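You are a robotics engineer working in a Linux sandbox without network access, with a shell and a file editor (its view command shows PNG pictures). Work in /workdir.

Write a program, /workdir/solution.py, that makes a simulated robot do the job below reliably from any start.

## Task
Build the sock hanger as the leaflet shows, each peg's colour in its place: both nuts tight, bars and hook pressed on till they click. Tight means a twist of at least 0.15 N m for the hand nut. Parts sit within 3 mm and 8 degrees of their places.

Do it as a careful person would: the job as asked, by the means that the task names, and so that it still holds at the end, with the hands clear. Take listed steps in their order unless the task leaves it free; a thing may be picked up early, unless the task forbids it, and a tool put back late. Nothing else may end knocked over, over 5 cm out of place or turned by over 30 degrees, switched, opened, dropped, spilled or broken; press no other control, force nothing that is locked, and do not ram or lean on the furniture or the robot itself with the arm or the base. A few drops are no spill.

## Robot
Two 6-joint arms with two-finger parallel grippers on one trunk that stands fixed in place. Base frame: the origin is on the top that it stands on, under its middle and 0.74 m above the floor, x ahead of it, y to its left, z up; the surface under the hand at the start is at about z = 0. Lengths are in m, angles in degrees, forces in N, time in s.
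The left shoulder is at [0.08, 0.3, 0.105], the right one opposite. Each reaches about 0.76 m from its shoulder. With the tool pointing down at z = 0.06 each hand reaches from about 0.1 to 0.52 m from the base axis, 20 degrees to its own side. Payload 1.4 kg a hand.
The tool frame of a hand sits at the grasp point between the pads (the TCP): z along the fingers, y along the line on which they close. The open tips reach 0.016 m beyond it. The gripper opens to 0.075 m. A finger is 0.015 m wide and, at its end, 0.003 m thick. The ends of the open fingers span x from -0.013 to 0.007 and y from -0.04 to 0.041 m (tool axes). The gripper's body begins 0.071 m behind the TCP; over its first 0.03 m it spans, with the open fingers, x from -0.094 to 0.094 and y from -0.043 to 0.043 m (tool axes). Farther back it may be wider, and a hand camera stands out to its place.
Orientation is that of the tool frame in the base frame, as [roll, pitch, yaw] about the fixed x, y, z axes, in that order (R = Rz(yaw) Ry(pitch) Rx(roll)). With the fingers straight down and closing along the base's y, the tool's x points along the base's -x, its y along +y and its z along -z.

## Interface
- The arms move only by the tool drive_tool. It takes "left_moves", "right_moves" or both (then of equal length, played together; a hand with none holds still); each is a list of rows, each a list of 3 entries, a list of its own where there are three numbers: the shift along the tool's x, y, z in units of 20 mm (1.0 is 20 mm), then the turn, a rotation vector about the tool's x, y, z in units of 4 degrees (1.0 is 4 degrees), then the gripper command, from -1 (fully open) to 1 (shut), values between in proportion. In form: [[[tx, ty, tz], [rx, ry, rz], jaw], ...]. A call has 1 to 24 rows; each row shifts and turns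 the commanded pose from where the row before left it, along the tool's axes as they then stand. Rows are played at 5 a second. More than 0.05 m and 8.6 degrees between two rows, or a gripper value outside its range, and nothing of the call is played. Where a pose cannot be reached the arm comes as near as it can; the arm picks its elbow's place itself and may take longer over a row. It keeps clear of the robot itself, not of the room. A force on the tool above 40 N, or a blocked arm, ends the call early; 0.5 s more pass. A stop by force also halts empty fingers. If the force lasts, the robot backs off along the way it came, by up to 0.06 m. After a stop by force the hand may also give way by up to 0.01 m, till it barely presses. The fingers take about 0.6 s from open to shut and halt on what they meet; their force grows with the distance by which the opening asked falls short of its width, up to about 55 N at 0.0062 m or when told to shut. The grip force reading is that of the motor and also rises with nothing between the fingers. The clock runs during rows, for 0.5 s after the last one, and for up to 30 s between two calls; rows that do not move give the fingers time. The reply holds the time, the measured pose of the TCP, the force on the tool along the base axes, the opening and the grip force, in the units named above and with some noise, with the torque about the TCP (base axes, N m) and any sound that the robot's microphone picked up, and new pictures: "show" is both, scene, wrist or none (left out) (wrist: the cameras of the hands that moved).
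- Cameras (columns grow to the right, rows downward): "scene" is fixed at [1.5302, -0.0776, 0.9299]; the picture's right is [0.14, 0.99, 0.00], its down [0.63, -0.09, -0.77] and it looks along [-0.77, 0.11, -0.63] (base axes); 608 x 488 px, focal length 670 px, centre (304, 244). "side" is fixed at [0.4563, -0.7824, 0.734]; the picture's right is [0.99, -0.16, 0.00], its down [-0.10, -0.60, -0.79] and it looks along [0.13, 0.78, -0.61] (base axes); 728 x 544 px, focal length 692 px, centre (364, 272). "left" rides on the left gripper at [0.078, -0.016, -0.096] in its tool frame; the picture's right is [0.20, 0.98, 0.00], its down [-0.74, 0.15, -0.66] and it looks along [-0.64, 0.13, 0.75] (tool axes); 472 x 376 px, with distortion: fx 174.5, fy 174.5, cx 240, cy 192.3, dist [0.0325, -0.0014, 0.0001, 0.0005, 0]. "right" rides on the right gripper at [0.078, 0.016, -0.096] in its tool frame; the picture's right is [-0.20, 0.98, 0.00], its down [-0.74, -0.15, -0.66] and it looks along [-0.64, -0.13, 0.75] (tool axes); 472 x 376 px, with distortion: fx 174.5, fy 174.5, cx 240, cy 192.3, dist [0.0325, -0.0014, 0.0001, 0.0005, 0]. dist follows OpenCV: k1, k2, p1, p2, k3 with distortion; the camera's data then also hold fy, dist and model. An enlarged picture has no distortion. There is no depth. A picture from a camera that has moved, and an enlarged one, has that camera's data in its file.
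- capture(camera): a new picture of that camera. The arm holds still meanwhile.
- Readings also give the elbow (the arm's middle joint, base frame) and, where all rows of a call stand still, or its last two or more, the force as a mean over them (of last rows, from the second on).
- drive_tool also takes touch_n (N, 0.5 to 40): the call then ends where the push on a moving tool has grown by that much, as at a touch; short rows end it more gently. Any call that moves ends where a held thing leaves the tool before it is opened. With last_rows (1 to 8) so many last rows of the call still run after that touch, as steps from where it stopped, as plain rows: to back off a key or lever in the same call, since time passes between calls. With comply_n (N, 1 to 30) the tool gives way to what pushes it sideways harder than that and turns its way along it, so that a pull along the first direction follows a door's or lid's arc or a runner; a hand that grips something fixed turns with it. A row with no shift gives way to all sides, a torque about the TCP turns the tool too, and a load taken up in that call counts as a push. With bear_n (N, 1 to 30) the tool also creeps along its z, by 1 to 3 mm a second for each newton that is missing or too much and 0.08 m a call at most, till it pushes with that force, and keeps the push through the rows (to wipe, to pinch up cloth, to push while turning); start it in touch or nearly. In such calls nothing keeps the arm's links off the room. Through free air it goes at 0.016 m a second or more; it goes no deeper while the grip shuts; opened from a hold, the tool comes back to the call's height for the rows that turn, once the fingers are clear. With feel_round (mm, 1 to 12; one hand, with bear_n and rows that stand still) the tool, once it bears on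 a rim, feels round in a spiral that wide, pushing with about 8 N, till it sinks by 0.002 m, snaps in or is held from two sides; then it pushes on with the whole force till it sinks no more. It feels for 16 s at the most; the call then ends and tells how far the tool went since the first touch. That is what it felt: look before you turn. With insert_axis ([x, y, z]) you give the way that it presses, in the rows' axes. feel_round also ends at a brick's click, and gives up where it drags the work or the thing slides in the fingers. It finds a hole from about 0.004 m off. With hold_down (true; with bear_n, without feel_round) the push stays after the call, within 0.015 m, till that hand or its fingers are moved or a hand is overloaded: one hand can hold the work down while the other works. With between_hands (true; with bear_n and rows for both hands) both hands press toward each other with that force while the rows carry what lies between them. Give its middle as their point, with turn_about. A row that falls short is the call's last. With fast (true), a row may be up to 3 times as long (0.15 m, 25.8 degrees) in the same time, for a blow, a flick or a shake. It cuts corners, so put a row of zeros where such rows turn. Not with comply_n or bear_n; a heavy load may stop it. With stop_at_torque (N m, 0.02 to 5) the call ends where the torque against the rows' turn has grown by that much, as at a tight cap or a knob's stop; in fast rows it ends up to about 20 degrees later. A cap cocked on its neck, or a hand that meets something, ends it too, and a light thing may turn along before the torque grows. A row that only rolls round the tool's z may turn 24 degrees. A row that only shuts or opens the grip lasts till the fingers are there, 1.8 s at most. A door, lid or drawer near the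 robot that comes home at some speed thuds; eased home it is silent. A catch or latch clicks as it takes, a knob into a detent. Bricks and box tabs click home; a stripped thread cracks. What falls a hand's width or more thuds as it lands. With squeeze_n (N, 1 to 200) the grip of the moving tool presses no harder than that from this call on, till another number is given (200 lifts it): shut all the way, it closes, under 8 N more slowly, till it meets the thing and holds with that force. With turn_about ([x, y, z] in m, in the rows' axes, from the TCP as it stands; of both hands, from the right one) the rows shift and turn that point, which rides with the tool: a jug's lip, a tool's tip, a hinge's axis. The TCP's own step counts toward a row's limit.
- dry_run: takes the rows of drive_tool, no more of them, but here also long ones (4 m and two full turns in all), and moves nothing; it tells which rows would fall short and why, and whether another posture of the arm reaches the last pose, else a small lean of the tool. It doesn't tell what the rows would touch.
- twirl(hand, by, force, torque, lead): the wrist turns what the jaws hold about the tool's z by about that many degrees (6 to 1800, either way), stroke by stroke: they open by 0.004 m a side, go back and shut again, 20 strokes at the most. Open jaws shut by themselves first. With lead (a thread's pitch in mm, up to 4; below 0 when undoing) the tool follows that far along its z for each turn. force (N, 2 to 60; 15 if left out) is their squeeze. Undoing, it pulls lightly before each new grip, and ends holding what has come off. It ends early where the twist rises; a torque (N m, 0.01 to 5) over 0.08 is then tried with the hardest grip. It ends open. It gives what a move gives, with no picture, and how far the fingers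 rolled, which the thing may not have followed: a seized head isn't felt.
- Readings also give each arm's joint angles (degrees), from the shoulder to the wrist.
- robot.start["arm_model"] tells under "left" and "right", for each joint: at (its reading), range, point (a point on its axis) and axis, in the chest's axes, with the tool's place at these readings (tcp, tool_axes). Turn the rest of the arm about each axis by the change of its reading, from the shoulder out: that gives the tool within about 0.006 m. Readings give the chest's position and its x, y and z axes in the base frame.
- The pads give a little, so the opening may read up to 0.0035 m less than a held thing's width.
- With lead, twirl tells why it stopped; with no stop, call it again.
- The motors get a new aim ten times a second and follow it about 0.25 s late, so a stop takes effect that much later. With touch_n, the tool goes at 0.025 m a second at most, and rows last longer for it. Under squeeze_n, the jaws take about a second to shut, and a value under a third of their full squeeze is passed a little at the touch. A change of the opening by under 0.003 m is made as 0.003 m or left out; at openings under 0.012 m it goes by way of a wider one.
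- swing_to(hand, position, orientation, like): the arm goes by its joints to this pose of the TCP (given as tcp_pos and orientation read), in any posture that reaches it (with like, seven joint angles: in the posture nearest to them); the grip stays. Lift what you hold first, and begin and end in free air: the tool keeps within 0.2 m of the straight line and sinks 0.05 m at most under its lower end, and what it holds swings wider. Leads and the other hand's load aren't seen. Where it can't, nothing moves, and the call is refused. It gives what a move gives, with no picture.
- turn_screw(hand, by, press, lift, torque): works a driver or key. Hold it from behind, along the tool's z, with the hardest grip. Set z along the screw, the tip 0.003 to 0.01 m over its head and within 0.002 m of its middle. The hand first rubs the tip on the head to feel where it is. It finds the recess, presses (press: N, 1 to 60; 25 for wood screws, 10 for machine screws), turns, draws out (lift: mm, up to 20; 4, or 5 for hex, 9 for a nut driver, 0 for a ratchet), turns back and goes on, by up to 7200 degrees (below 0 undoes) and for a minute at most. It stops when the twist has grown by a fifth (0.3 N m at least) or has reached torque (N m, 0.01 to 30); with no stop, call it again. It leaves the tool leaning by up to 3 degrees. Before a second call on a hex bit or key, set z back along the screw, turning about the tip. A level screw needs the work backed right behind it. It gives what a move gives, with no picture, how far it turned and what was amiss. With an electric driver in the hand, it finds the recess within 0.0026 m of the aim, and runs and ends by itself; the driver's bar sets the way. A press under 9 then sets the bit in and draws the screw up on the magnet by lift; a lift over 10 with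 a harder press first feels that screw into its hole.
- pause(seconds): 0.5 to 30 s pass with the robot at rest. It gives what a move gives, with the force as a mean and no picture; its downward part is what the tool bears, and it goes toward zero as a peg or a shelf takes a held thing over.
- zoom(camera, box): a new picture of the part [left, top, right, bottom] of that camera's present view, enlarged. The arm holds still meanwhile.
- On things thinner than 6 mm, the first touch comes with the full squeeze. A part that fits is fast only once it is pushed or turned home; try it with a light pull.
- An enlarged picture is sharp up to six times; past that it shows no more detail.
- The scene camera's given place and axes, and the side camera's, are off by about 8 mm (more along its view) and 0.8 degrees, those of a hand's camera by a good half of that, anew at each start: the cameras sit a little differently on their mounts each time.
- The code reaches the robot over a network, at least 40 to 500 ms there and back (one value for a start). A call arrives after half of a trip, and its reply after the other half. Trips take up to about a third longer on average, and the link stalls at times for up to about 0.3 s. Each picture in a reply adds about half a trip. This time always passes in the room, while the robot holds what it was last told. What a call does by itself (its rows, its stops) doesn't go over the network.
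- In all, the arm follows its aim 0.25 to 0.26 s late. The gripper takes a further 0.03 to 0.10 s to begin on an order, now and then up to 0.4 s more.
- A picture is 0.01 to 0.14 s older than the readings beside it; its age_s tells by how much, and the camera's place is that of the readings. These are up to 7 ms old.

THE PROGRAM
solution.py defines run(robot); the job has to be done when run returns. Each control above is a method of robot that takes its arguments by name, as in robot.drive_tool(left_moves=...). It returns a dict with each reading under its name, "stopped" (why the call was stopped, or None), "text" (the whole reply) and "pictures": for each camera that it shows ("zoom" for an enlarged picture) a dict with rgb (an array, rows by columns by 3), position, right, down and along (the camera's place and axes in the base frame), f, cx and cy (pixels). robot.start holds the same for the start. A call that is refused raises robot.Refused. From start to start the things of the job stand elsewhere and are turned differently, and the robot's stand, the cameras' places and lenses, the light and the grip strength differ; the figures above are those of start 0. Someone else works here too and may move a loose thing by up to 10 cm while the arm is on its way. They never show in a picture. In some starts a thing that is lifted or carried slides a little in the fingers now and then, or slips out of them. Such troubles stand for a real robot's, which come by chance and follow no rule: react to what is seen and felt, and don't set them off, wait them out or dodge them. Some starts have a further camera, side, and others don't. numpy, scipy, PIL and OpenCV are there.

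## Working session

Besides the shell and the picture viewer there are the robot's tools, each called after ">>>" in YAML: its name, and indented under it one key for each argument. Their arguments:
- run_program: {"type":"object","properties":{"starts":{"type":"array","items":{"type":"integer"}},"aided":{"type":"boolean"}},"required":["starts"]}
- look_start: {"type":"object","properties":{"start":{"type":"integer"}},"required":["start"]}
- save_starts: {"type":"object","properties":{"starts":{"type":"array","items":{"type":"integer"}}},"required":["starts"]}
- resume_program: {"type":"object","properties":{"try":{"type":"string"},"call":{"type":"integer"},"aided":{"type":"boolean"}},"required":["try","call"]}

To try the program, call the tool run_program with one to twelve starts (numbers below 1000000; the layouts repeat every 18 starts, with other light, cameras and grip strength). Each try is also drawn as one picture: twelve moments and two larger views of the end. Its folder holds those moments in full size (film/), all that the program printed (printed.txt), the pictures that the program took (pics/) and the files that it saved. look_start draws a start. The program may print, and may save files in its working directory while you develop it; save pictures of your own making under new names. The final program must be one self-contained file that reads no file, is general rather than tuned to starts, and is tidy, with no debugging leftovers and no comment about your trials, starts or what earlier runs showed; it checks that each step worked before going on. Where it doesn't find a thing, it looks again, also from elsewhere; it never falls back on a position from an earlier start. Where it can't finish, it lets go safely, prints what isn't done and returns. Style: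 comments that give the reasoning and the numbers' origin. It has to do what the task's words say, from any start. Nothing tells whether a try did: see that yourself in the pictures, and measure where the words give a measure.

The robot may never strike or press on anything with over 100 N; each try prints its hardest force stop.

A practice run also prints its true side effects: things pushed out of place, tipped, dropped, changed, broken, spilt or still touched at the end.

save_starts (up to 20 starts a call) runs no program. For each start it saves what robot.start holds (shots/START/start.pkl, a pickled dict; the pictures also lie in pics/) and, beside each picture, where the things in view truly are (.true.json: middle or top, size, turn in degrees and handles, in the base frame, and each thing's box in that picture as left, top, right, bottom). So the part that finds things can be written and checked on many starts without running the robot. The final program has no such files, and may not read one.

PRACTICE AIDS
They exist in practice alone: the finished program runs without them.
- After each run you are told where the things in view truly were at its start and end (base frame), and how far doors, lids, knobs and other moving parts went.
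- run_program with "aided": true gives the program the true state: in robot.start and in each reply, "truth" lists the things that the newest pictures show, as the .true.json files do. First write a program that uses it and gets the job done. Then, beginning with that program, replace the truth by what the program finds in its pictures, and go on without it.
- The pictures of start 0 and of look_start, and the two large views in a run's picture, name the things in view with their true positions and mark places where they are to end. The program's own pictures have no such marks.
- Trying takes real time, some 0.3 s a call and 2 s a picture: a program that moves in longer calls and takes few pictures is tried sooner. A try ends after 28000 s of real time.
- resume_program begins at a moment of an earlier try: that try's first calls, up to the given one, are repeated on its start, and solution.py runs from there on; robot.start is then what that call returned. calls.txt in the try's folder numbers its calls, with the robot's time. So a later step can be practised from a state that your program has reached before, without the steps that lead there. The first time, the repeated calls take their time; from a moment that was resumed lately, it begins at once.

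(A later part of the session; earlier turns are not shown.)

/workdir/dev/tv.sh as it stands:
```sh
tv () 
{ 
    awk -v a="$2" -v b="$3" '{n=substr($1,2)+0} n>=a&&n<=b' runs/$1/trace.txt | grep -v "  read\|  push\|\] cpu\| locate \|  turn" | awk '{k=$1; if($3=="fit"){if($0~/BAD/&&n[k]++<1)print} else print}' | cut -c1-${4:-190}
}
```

```bash
cd /workdir && source dev/tv.sh; tv 056_start10 60 150 200
```

```text
[67 114s]   grip [-0.36 -0.52  0.65]
[74 124s] fit 150 0.33/27 BAD[0.33] x3 left:0.0,0.0 cam:0.0,0.0 nut:0.1,0.3(0.33/27) cpu0.1
[76 124s] fit 161 0.27/26 BAD[0.27] x3 left:0.0,0.0 cam:0.0,0.0 nut:0.5,0.5(0.27/26) cpu0.1
[76 124s] TROUBLE the nut is not seen in the hand
[79 134s] fit 172 0.22/32 BAD[0.22] x3 left:0.0,0.0 cam:0.0,0.0 nut:0.1,0.7(0.22/32) cpu0.1
[81 134s] fit 183 0.25/32 BAD[0.25] x3 left:0.0,0.0 cam:0.0,0.0 nut:0.1,0.4(0.25/32) cpu0.1
[81 134s] TROUBLE2 the nut is not seen in the hand
[83 142s] STOPPED drive_tool stopped in row 4 (left hand): the force on the tool changed by as much as was asked; the commanded pose now lies on the row's line, as far along as the tool got
[88 145s] tray [-0.21 -0.2   0.    0.   -0.   -0.02]
[90 145s] strays []
[92 145s] fit 218 0.51/67 BAD[0.16, 0.81] nut:5.6,0.4(0.51/67) cpu0.0
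[96 160s] fit 270 0.48/98 BAD[0.71, 0.68, 0.24] nut:2.7,0.6(0.48/98) cpu0.0
[96 160s] FOUND [-99. -57.   8.] lean 0 yaw 60
[96 160s] plan nut 1.0 309 [('left', [-99.0, -57.0, 8.0], (44, 51), 93), ('left', [20.0, 100.0, 8.0], (44, 10), 60)]
[106 184s]   grip [-1.04 -0.38 -0.59]
[112 193s] fit 331 0.26/34 BAD[0.26] x3 left:0.0,0.0 cam:0.0,0.0 nut:0.2,0.6(0.26/34) cpu0.1
[114 193s] fit 342 0.30/33 BAD[0.3] x3 left:0.0,0.0 cam:0.0,0.0 nut:0.2,0.6(0.30/33) cpu0.1
[114 193s] TROUBLE the nut is not seen in the hand
[117 202s] fit 353 0.30/30 BAD[0.3] x3 left:0.1,0.0 cam:0.0,0.0 nut:0.7,1.1(0.30/30) cpu0.1
[119 202s] fit 364 0.28/36 BAD[0.28] x3 left:0.1,0.0 cam:0.0,0.0 nut:0.1,0.6(0.28/36) cpu0.1
[124 211s] nut [ 2.75 -3.97 -0.    0.    0.    0.24] spine [ 0.22  0.16  0.05  0.13  0.19 -0.05]
[124 211s] plan nut 1.0 298 [('left', [-94.0, -57.0, 8.0], (41, 51), 89), ('left', [20.0, 100.0, 8.0], (41, 10), 54)]
[130 216s]   grip [0.04 0.72 1.  ]
[136 225s] fit 378 0.19/32 BAD[0.19] x3 left:0.0,0.0 cam:0.0,0.0 nut:0.1,0.2(0.19/32) cpu0.1
[138 225s] fit 389 0.19/32 BAD[0.19] x3 left:0.0,0.0 cam:0.0,0.0 nut:0.1,0.3(0.19/32) cpu0.1
[138 225s] TROUBLE the nut is not seen in the hand
[141 233s] fit 400 0.34/29 BAD[0.34] x3 left:0.1,0.0 cam:0.0,0.0 nut:0.2,0.4(0.34/29) cpu0.1
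[143 233s] fit 411 0.28/36 BAD[0.28] x3 left:0.1,0.0 cam:0.0,0.0 nut:0.4,0.1(0.28/36) cpu0.1
[143 233s] TROUBLE2 the nut is not seen in the hand
[145 242s] STOPPED drive_tool stopped in row 4 (left hand): the force on the tool changed by as much as was asked; the commanded pose now lies on the row's line, as far along as the tool got
[150 245s] tray [-0.53 -0.03 -0.    0.   -0.01  0.01]
```

```bash
cd /workdir && sed -n 60,84p runs/056_start10/calls.txt | cut -c1-150; cat dev/pp.py
```

```text
60 108.5 s pause
61 108.6 s zoom
62 109.6 s swing_to
63 110.4 s swing_to
64 111.2 s swing_to
65 112.0 s swing_to
66 112.8 s swing_to
67 113.6 s swing_to
68 115.4 s drive_tool
69 116.7 s drive_tool
70 117.8 s drive_tool
71 123.3 s drive_tool
72 124.5 s drive_tool
73 124.6 s zoom
74 124.8 s zoom
75 126.4 s zoom
76 126.6 s zoom
77 134.2 s drive_tool
78 134.3 s zoom
79 134.5 s zoom
80 136.3 s zoom
81 136.5 s zoom
82 140.0 s drive_tool
83 142.0 s drive_tool
84 142.8 s swing_to
import sys
exec(open('/workdir/dev/lg.py').read())
from PIL import Image, ImageDraw
out=sys.argv[1]; cols=int(sys.argv[2]); ims=[]
for spec in sys.argv[3:]:
    run,ns=spec.split(':')
    d,S,LOG,FF,K=load(run); pf=picfiles(d,LOG)
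    sel=[]
    for t in ns.split(','):
        if '-' in t: a,b=map(int,t.split('-')); sel+=[n for n in range(a,b+1) if n in pf]
        else: sel.append(int(t))
    for n in sel:
        if n in pf:
            im=Image.open(pf[n]).convert('RGB').resize((472,376)); ImageDraw.Draw(im).text((4,360),run[-7:]+' '+str(n),fill=(255,0,0)); ims.append(im)
rows=-(-len(ims)//cols); M=Image.new('RGB',(472*cols,376*rows))
for i,im in enumerate(ims): M.paste(im,(i%cols*472,i//cols*376))
M.save('/workdir/view/'+out+'.png')
```

```bash
cd /workdir && python3 dev/pp.py m93 4 056_start10:73-81 && source dev/tv.sh; tv 056_start10 150 215 200
```

```text
[150 245s] tray [-0.53 -0.03 -0.    0.   -0.01  0.01]
[152 245s] strays []
[154 245s] fit 455 0.31/51 BAD[0.36, 0.28] nut:2.8,14.5(0.31/51) cpu0.0
[158 260s] fit 498 0.45/71 BAD[0.65, 0.62, 0.24] nut:0.7,0.1(0.45/71) cpu0.0
[158 260s] FOUND [-86. -48.  18.] lean 91 yaw -129
[158 260s] plan nut 11.5 594 [('left', [-86.0, -48.0, 18.0], (3, -25), 48), ('left', [-140.0, -60.0, 21.0], (3, 5), 65), ('left', [-140.0, -60.0, 21.0], (42, 84), 81), ('left', [20.0, 100.0, 8.0], (49
[165 285s]   grip [0.65 0.82 0.9 ]
[176 295s] nut [ 2.77  0.15 -2.01 -1.93 -1.09 -0.54] spine [ 0.41  0.2   0.13  0.12  0.25 -0.09]
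[178 295s] tray [-0.54  0.01 -0.    0.   -0.01  0.02]
[180 295s] strays []
[186 306s] FOUND [-140.  -58.   19.] lean 90 yaw -97
[186 306s] plan nut 5.9 134 [('left', [-140.0, -58.0, 19.0], (42, 86), 78), ('left', [20.0, 100.0, 8.0], (48, 0), 64)]
[194 325s]   grip [-0.46  0.36  0.49]
[206 341s] nut [ 0.59  1.39 -0.   -0.    0.   -0.1 ] spine [ 0.62  0.17  0.21  0.23  0.29 -0.13]
[208 341s] tray [ 0.17 -0.01  0.    0.    0.   -0.01]
[210 341s] strays []
[212 341s] fit 622 0.14/7 BAD[0.0, 0.17] nut:3.1,0.0(0.14/7) cpu0.0
```

View /workdir/view/m93.png

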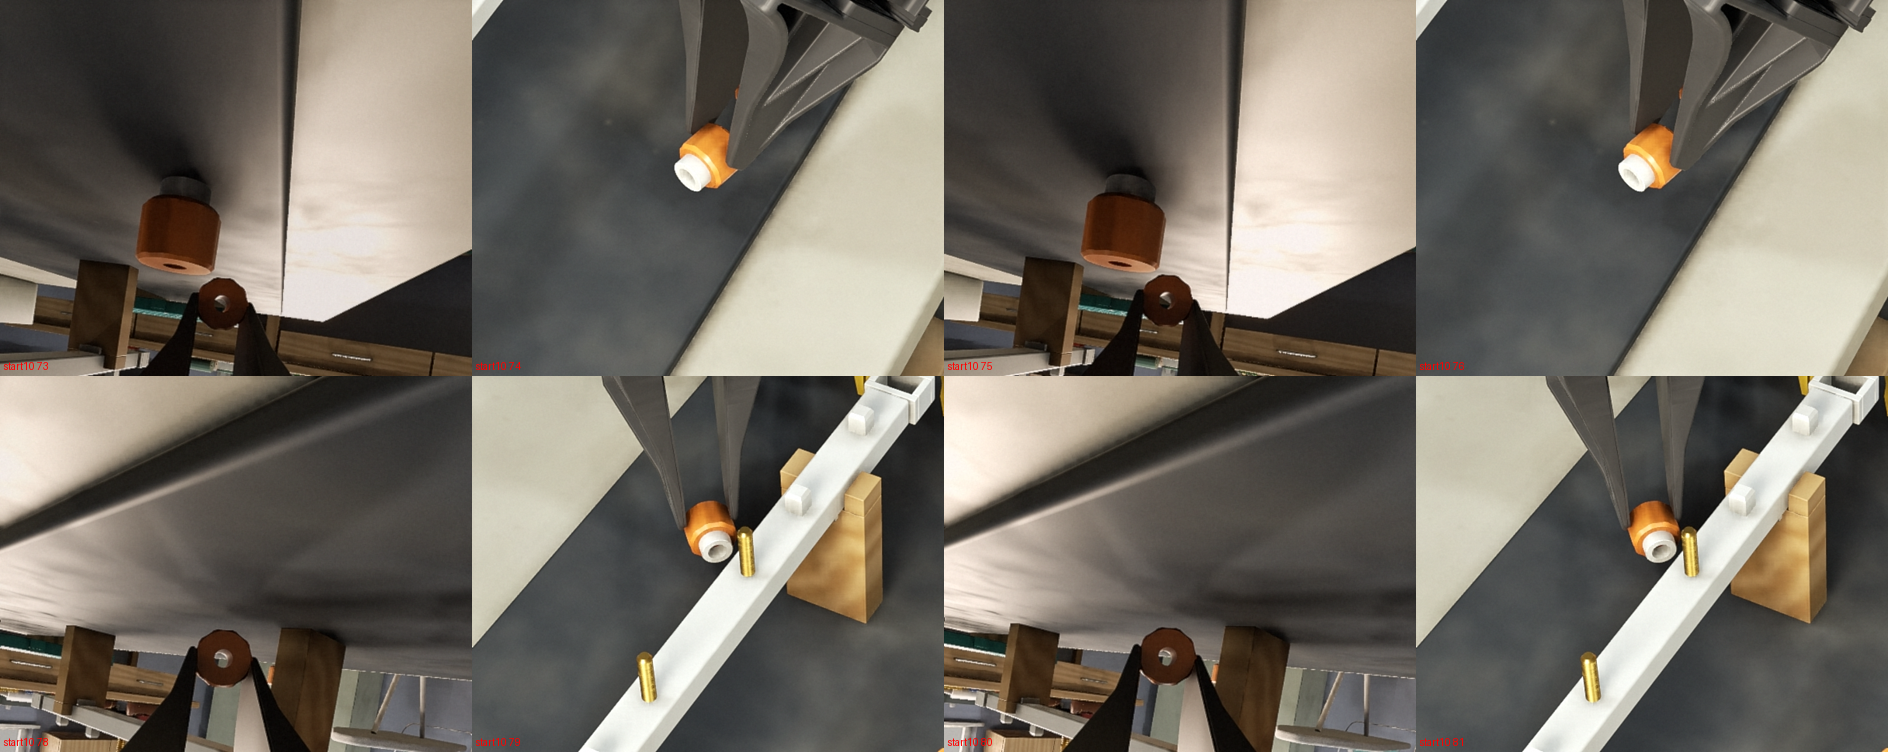

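```bash
cd /workdir && python3 dev/pp.py m94 4 056_start10:50-61,85-112 && source dev/tv.sh; tv 056_start10 30 70 220
```

```text
[30 31s] fit 53 0.78/195 BAD[0.0, 1.0, 0.0, 1.0, 0.53, 0.11] bar:1.1,0.9(0.78/195) cpu0.0
[30 31s] checkpoint ready
[31 31s] colours ('blue', 'yellow', 'red') [1.07 1.95 2.74] [6.98 6.79 2.74]
[31 31s] checkpoint read
[31 31s] plan leaflet 1.5 84 [('left', [-74.0, -167.0, -0.0], (66, 10), 51), ('left', [-723.0, 200.0, 0.0], (66, 71), 91)]
[35 59s] leaflet [ -69.88 -163.56   -0.      0.     -0.     -4.81]
[40 65s] leaflet [ -64.99 -163.4    33.48   -0.09   -0.83   -4.39]
[40 65s] route cpu 2.1
[45 83s] leaflet [-726.61  194.07   45.94   -2.28    0.68   57.69]
[53 92s] leaflet [-719.13  202.72    0.     -0.01   -0.     55.19]
[53 92s] checkpoint parked
[53 92s] plan nut 15.8 165 [('left', [32.0, 89.0, 19.0], (43, -33), 32), ('left', [20.0, 100.0, 8.0], (51, -20), 57)]
[67 114s]   grip [-0.36 -0.52  0.65]
```

View /workdir/view/m94.png

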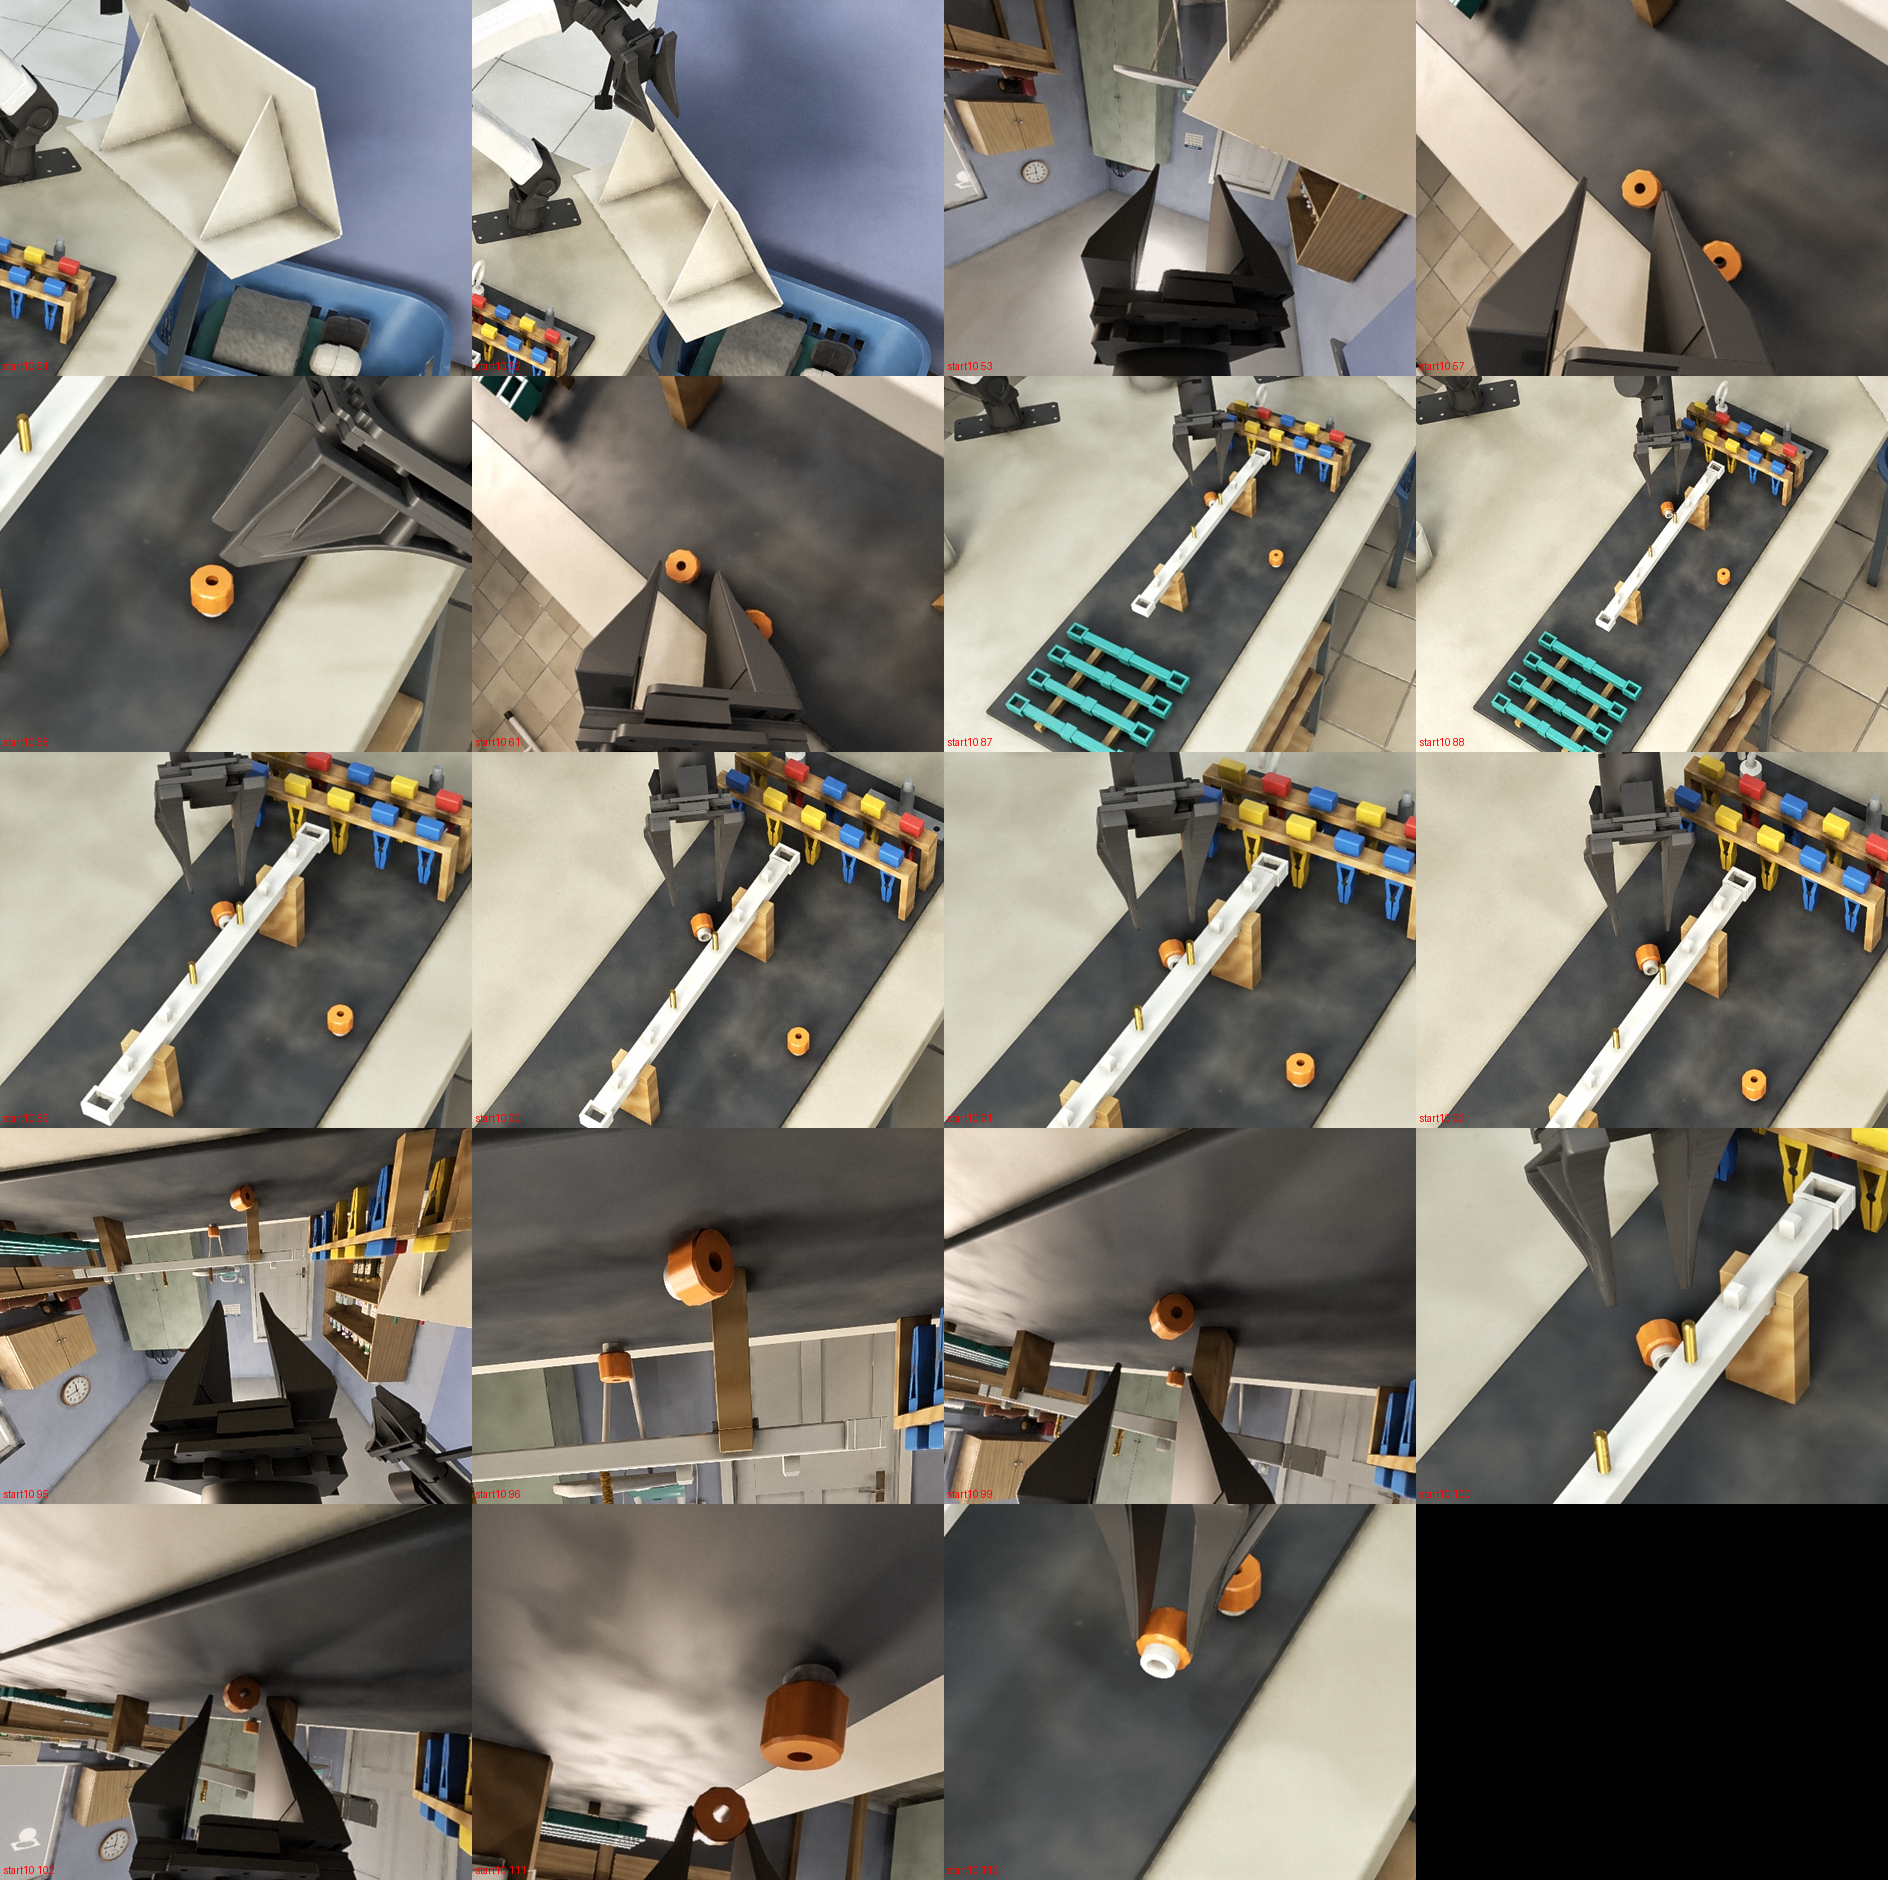

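```bash
cd /workdir && sed -n 1,280p src/75_finding.py
```

```text
# ---------------------------------------------------------------- finding things

def paint_distance(features, paint):
    """How unlike a paint each colour is, in standard deviations. Shade and sheen change the
    brightness and the saturation much, but the hue hardly at all."""
    nominal = PAINT_FEATURES[paint]
    vivid = np.linalg.norm(nominal[..., 1:], axis=-1)
    hue, off = unit(nominal[..., 1:]), features - nominal * (1, 0.8, 0.8)
    along = np.sum(off[..., 1:] * hue, -1)
    across = np.linalg.norm(off[..., 1:] - along[..., None] * hue, axis=-1)
    return np.sqrt((off[..., 0] / (0.11 + 0.28 * vivid)) ** 2 + (along / (0.05 + 0.18 * vivid)) ** 2 + (across / 0.05) ** 2)


class Clues:
    """A view at a third of its size, beside what the known things would look like in it."""

    def __init__(self, view, known=()):
        self.view, self.features = view, view.features(1.0)[1::3, 1::3]
        grid = np.stack(np.meshgrid(*(np.arange(1, size, 3) for size in view.size)), -1)
        self.rays = view.rays(grid.reshape(-1, 2))
        self.depth, self.paint = np.full(grid.shape[:2], np.inf), np.full(grid.shape[:2], -1)
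        self.explain(list(known) + view.shades)
        mat = self.paint == PAINTS.index('mat')
        if mat.mean() > 0.02:  # the mat is a neutral grey, so it shows the camera's colour cast
            cast = np.median(self.features[mat] - PAINT_FEATURES[self.paint[mat]], 0)
            self.features = self.features - cast * np.float32([0, 1, 1])

    def explain(self, bodies):
        depth, paint = (hit.reshape(self.depth.shape) for hit in first_hits(bodies, self.view.eye.world()[:3, 3], self.rays))
        self.paint, self.depth = np.where(depth < self.depth, paint, self.paint), np.minimum(depth, self.depth)

    def seek(self, paint):
        """Rates each pixel, from -1 to 1, for showing this paint rather than what is known to be there."""
        paint = PAINTS.index(paint)
        known = np.where(self.paint < 0, 2.5, np.minimum(paint_distance(self.features, self.paint), 3))
        for ground in ('mat', 'table'):  # these shine, so they are compared with themselves, as a whole and nearby
            mask = self.paint == PAINTS.index(ground)
            if mask.any():
                blur = self.view.f / 3 * 0.02 / np.median(self.depth[mask])
                near = cv2.GaussianBlur(np.dstack([self.features, mask]) * mask[..., None], (0, 0), blur)[mask]
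                usual = np.array(np.broadcast_arrays(np.median(self.features[mask], 0), near[:, :3] / near[:, 3:]))
                known[mask] = np.minimum(np.linalg.norm(self.features[mask] - usual, axis=2).min(0) / 0.07, 3)
        self.rating = np.clip(np.maximum(known, 1.2) - np.maximum(paint_distance(self.features, paint), 1.2), -0.4, 1)
        alike = cv2.dilate((self.paint == paint).astype(np.uint8), np.ones((3, 3))) > 0
        self.rating[alike] = np.minimum(self.rating[alike], 0)
        wide = cv2.GaussianBlur(self.rating, (0, 0), self.view.f / 3 * 0.025 / np.median(self.depth[self.paint >= 0]))
        self.rating -= np.clip(2 * wide - 0.3, 0, np.maximum(self.rating, 0))  # no part is as big as a table or an arm
        # Seen at a glance of under 20 degrees, the mat glares and things show only their shaded sides.
        self.rating *= np.clip(-5 * self.rays[:, 2] - 1.3, 0.1, 1).reshape(self.rating.shape).astype(np.float32)

    def rate(self, points):
        """The rating at each point, or 0 where it can't be seen."""
        local = apply(inv(self.view.eye.world()), points).astype(np.float32)
        at = np.floor((self.view.centre + 0.5 + self.view.f * local[..., :2] / np.maximum(local[..., 2:], 0.01)) / 3).astype(int)
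        inside = np.all((at >= 0) & (at < self.rating.shape[::-1]), -1)
        column, row = np.moveaxis(at * inside[..., None], -1, 0)
        return self.rating[row, column] * (inside & (np.linalg.norm(local, axis=-1) < self.depth[row, column] + 4 * MM))


def merits(clues, Ts, points, weights=1.0):
    """How well the views agree with a thing's points, for each of a batch of its poses."""
    out = []
    for batch in np.array_split(Ts, len(Ts) // 4000 + 1):
        placed = points @ batch[:, :3, :3].transpose(0, 2, 1) + batch[:, None, :3, 3]
        out.append(sum(clue.rate(placed) for clue in clues))
    return np.mean(np.concatenate(out) * weights, 1)


def likeness(clues, Ts, name):
    """The merits of poses of a part. Its lit side tells most: in the shade, grey is as dark as the mat."""
    points, normals = CORES[name]
    lit = np.clip(Ts[:, 2, :3] @ normals.T + 0.25, 0, 1)
    return merits(clues, Ts, points, lit / lit.mean(1, keepdims=True))


def apart(places, merit, distance, most):
    """Indices of the best places, no two of them close together."""
    picks, left = [], np.argsort(-merit)
    while len(left) and len(picks) < most:
        picks.append(left[0])
        left = left[np.linalg.norm(places[left] - places[left[0]], axis=1) > distance]
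    return picks


def core_points(shape, count=120):
    """Points just under the surface of a shape, and the way out from each."""
    points = np.random.default_rng(0).uniform(shape.low, shape.high, (40000, 3))
    points = points[np.abs(shape.gap(points) + 1.2 * MM) < 0.7 * MM][:count]
    return points, unit(shape.gap(points[:, None] + 2.5 * MM * np.eye(3)) - shape.gap(points[:, None] - 2.5 * MM * np.eye(3)))


def patch(x, y, counts):
    """Points (m) of a grid over a level oblong (mm), and points 15 mm outside its rim."""
    xs, ys = (np.linspace(low + 15, high - 15, count) for (low, high), count in zip((x, y), counts))
    inside = [(a, b, 0) for a in xs for b in ys]
    outside = [(a, b, 0) for a in xs for b in (y[0] - 15, y[1] + 15)] + [(a, b, 0) for a in (x[0] - 15, x[1] + 15) for b in ys]
    return np.array(inside + outside) * MM, np.r_[np.ones(len(inside)), -np.ones(len(outside))]


def bar_marks():
    """Patches on each long face of a bar, at the hub and at the eyes: the face's normal, nine points of the
    patch and then six on the shank beside it, and whether the patch is a hole."""
    for normal, y in itertools.product(turns(1, np.arange(4) * 90 * DEG)[:, :, 2], (-BAR_EYE, 0, BAR_EYE)):
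        flank, across = abs(normal[0]) > 0.5, np.cross(normal, (0, 1, 0))
        depth, shank = ((9.85 if y else 8.5), 6.45) if flank else (BEAM / 2, BEAM / 2)
        rows = [(depth, y + k * (4 if y else 2)) for k in (-1, 0, 1)]
        rows += [(shank, 0.72 * y + k * (3 if y else 16)) for k in (-1, 1)]
        points = [out * normal + (0, along, BEAM / 2) + k * across for out, along in rows for k in (-2, 0, 2)]
        yield normal, np.array(points) * MM, not flank and (y != 0 or normal[2] < 0)


BAR_MARKS = list(bar_marks())
PAGE = LEAFLET_BOARD @ pose(rot_z(math.pi) @ rot_x(90 * DEG))  # x to the reader's right, y up the page
SEATS = {'spine': [shift(z=SPINE_TOP * MM)],
         **dict.fromkeys(COLOURS, [shift(x * MM, k * RACK_PITCH * MM, RACK_TOP * MM) for x in RACK_ROWS for k in range(-2, 3)])}
# The leaflet's list of parts, with the plainest to see first.
KIT_LIST = ['spine'] + 4 * ['blue'] + 4 * ['yellow'] + 2 * ['red'] + 4 * ['bar'] + 2 * ['nut'] + ['hook', 'post']
RESTS = np.array([np.eye(3), rot_x(math.pi), rot_x(90 * DEG), rot_x(-90 * DEG), rot_y(90 * DEG), rot_y(-90 * DEG)])
CELL = 3 * MM  # the grid over the tray and the table round it, on which loose parts are sought
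CELLS = np.stack(np.meshgrid(np.arange(-0.5, 0.47, CELL), np.arange(-0.36, 0.19, CELL), [0.0], indexing='ij'), -1)[:, :, 0]
ON_MAT = np.all(np.abs(CELLS[..., :2]) < (0.37, 0.128), -1)
UNKNOWN_SHAPE = Shape([box(about(0, 740), about(0, 255), (0, SPINE_TOP + STUD_HEIGHT), 'clear', lines='none')])
# The table's back corners are hardly in view and hold other things, such as a 9 cm tub. The arms keep above them.
CORNERS_SHAPE = Shape([box(x, (-700, -335), (0, 100), 'clear', lines='none') for x in ((-800, -470), (170, 600))])
# Postures with the hand off the tray and over the bare table, against which the black fingers show well.
ASIDE = {'left': [np.array([swing, -20, 95, 72, 0, 0]) * DEG for swing in (60, 40)],
         'right': [np.array([-40, -25, 75, pitch, yaw, 0]) * DEG for pitch, yaw in ((76, 0), (60, -15), (60, 15))]}
ACROSS = np.array([-8, -25, 70, 76, 32, 100]) * DEG  # the left hand then overlooks the space between the arms, from 0.4 m up
CORES = {name: core_points(SHAPES[name]) for name in KIT_LIST}
# The eyes (mm, on the spine) of the outer bars, the inner bars and the spine: the order of the leaflet's steps.
EYES = [[(x, BAR_EYE), (x, -BAR_EYE), (-x, BAR_EYE), (-x, -BAR_EYE)] for x in TENONS[::-1]] + [[(SPINE_EYE, 0), (-SPINE_EYE, 0)]]
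PLAN_MIDDLE, PLAN_SCALE = np.array([100.8, 44.6]), 0.364  # the leaflet's view from above, measured on its page (mm)
PART_PAINTS = {'spine': 'white', 'bar': 'teal', 'nut': 'orange', 'post': 'grey', 'hook': 'white', **{c: c for c in COLOURS}}


def spine_doubt(part=None):
    """The spine has little play in its cradle, but the weight of one peg rolls it by up to 6 degrees."""
    if part is not None and part.name in COLOURS:
        return spread((0.5, 0.7, 0.7), (2.5, 0.15, 0.1))
    return spread((0.5, 0.3, 0.4), (0.4, 0.15, 0.1))


class Finder(Cell):
    def named(self, name, parent):
        return [thing for thing in self.things if thing.name == name and thing.parent is parent]

    # --- looking

    def sight(self, camera, part):
        """How many points of a part's outline a fixed camera would show, enlarged."""
        width, height = 6 * camera.size
        picture = {'rgb': np.broadcast_to(0, (height, width, 3)), 'f': 6 * camera.f, 'cx': width / 2, 'cy': height / 2}
        return Outline(View(picture, camera.frame), part, self.scene(), 6).plain.sum()

    def look(self, arm, region, free=(), witness=None, cameras=1, pressed=False, attempts=4):
        """Fits the hand and the free things to its camera's view of a region, and to the views of
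        the fixed cameras that show most of the `witness`: the one lacks depth, the others detail."""
        fixed = [] if witness is None else sorted(self.fixed, key=lambda camera: -self.sight(camera, witness))[:cameras]
        steady = [] if pressed else self.kit()
        bodies = [thing for thing in self.things if thing in steady or set(thing.chain()) & set(free)]
        shots = [(camera, np.r_[region, apply(witness.world(), witness.shape.corners)]) for camera in fixed]
        return self.fit([(arm.camera, region)] + shots, list(free), bodies, attempts)

    def lookout(self, arm, point, earlier=()):
        """A pose of the hand, well clear of things, from which its camera sees a point past the
        fingers; if it can be, from another side than from the `earlier` places."""
        outward = math.atan2(*(point - arm.kin.base)[1::-1])
        best, others = (-math.inf, None), [body for body in self.scene() if body not in arm.bodies()]
        for turn, tilt, distance in itertools.product((0, -30, 30, -60, 60), (0, 15, 30, 45, 60), (0.25, 0.33, 0.42, 0.55)):
            rot = pointing(outward + turn * DEG, tilt * DEG)
            sight = rot @ rot_y(-17 * DEG)[:, 2]  # the middle of what the hand leaves free of the picture
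            place = point - distance * sight
            T = pose(rot, place - rot @ arm.camera.frame.T[:3, 3])
            joints = arm.joints(T)[None]
            if arm.kin.margin(joints) < 8 * DEG:
                continue
            hidden = first_hits(others, place, unit(cube(point, 0.015) - place))[0] < distance - 0.04
            again = sum(max(0, sight @ unit(point - other)) ** 12 for other in earlier)
            merit = -8 * distance - abs(turn) / 100 - 4 * hidden.mean() - 4 * again
            if merit > best[0] and self.gaps(arm, joints, 0.03, self.other(arm).bodies(), reach=0.04).min() > 0.035:
                best = (merit, T)
        return best

    # --- the tray and the leaflet

    def standing_places(self, clues, face, size, counts, most):
        """The likeliest poses of a big thing that stands on the table within the arms' reach and
        turns an oblong face to the camera."""
        points, weights = patch(*size, counts)
        points, clues = apply(face, points), [clues]
        grid = np.meshgrid(np.arange(0.1, 0.8, 0.03), np.arange(-0.6, 0.7, 0.03), np.arange(0, 360, 8) * DEG)
        x, y, yaw = np.reshape(grid, (3, -1))
        Ts = poses(turns(2, yaw), np.c_[x, y, 0 * x])
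        Ts = Ts[np.sum((Ts @ face)[:, :3, 2] * unit(clues[0].view.eye.world()[:3, 3] - Ts[:, :3, 3]), 1) > 0.15]
        for size in (1, 0.6, 0.3):
            best = Ts[np.argsort(-merits(clues, Ts, points, weights))[:300]]
            jitter = self.random.standard_normal((15, 300, 3)) * size
            Ts = (best @ poses(turns(2, jitter[..., 2] * 3 * DEG), jitter * (0.012, 0.012, 0))).reshape(-1, 4, 4)
        ends = np.c_[Ts[:, :2, 3], 0.2 * Ts[:, :2, 0]]
        return Ts[apart(ends, merits(clues, Ts, points, weights), 0.02, most)]

    def find_tray(self, camera):
        """The mat is a dark oblong on the light table; the holders on it tell its ends apart."""
        clues = Clues(self.snap(camera))
        clues.rating = np.clip((np.percentile(clues.features[..., 0], 85) - 0.22 - clues.features[..., 0]) / 0.1, -1, 1)
        tray, told, best = Frame(np.eye(4), standing(10, 1.5), None, SHAPES['tray'], 'tray'), camera.frame.T, (0.45, None)
        for T in self.standing_places(clues, np.eye(4), (about(0, 740), about(0, 255)), (10, 4), 2):
            for turn in (0, math.pi):
                tray.T = T @ pose(rot_z(turn))
                support = Fit([clues.view], [tray], self.scene() + [tray], [camera.frame, tray]).solve().support()[0]
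                best = best_of([best, (support, tray.T, camera.frame.T)])
                camera.frame.T = told
        say('tray', camera.name, best[0])
        return None if best[1] is None else best[1:]

    def find_leaflet(self, cameras, least, guesses=()):
        """The page is light and has print all over it. From behind, it is found only near one of the guesses."""
        clues = [Clues(self.snap(camera), self.stand) for camera in cameras]
        for clue in clues:
            light = clue.view.features(0.6)[..., 0]
            paper, bright = cv2.morphologyEx(light, cv2.MORPH_CLOSE, np.ones((7, 7))), np.percentile(light, 85)
            near = clue.view.f * 0.02 / np.linalg.norm(clue.view.eye.world()[:3, 3] - self.tray.T[:3, 3])
            ink = cv2.GaussianBlur(((paper - light > 0.06) & (paper > bright - 0.15)).astype(np.float32), (0, 0), near)
            clue.rating = np.clip(np.minimum((paper - bright + 0.2) / 0.08, ink / 0.04 - 1), -1, 1)[1::3, 1::3]
        leaflet, best = Frame(np.eye(4), standing(15, 4), None, SHAPES['leaflet'], 'leaflet'), (least, None)
        pages = [self.standing_places(clue, PAGE, (about(0, LEAFLET_WIDTH), (0, LEAFLET_SLOPE)), (7, 5), 10) for clue in clues]
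        for leaflet.T in itertools.chain(guesses, *pages):
            support, count = Fit([clue.view for clue in clues], [leaflet], self.scene() + [leaflet], [leaflet]).solve().support()
            best = best_of([best, (support * min(1, count / 100), leaflet.T)])
        say('leaflet', best[0])
        if best[1] is not None:
            self.leaflet = self.add('leaflet', best[1])
        return best[1] is not None

    def look_across(self):
        """Takes the left hand to a place from where it sees the leaflet's page; the tray calibrates it there."""
        left = self.arms[0]
        self.travel(left, ACROSS, 0.02)
        self.keep(self.fit([(left.camera, None)], [], self.kit()))
        return [left.camera] + self.fixed

    def pin_to_robot(self):
        """The fixed cameras' places are told to some 2 cm. The arms' feet, whose places are
        exact, show by how much they, and with them the tray, have to be shifted."""
        robot = Frame(shift(*self.tray.T[:2, 3]), standing(20, 0.8))
        feet = [Frame(inv(robot.T) @ arm.foot.T, None, robot, FOOT_SHAPE) for arm in self.arms]
        scene = self.things + feet + [body for arm in self.arms for body in arm.bodies()]
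        for camera in self.fixed:
            view = self.snap(camera, cube(self.arms[0].foot.T[:3, 3] * (1, 1, 0), (0.09, 0.15, 0.02)))
            fit = Fit([view], feet, scene, [robot]).solve(24)
            say('pin', *fit.support(), fit.strayed() * MMD)
            support, count = fit.support()
            if support > 0.68 and count >= 20:  # a foot shows some 0.9 of its outline; slid along itself, it still finds 0.6
                break
            fit.undo()
        for frame in self.things + [camera.frame for camera in self.fixed]:
            frame.T = fit.priors[0] @ inv(robot.T) @ frame.T

    def read_colours(self, camera):
        """The pegs' colours for each group of eyes, from the leaflet's view from above."""
        spots = [apply(self.leaflet.T @ PAGE, [(np.array(eye) * PLAN_SCALE + PLAN_MIDDLE + (dx, dy)).tolist() + [0]
                                               for eye in eyes for dx in (-1, 1) for dy in (-2, 2)] * np.full(3, MM))
                 for eyes in EYES]
        view = self.snap(camera, np.concatenate([cube(spot, 0.02) for spot in np.concatenate(spots)]))
        seen = [view.colours(points, 0.8) for points in spots]
        unlike = {order: [np.median(paint_distance(features, PAINTS.index(paint))) for features, paint in zip(seen, order)]
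                  for order in itertools.permutations(COLOURS)}
        best, second = sorted(unlike, key=lambda order: sum(unlike[order]))[:2]
        say('colours', best, np.array(unlike[best]), np.array(unlike[second]))
        return best if max(unlike[best]) < 3.5 and sum(unlike[second]) > sum(unlike[best]) + 3 else None

    # --- the parts

    def relief(self):
        """The height of what a part could lie on, over the cells of the tray's surroundings:
        once for all known things, and once without the high ones, under which a part can roll."""
        above = apply(self.tray.T, 100 * UP)
        rays = unit(apply(self.tray.T, CELLS.reshape(-1, 3)) - above)
```

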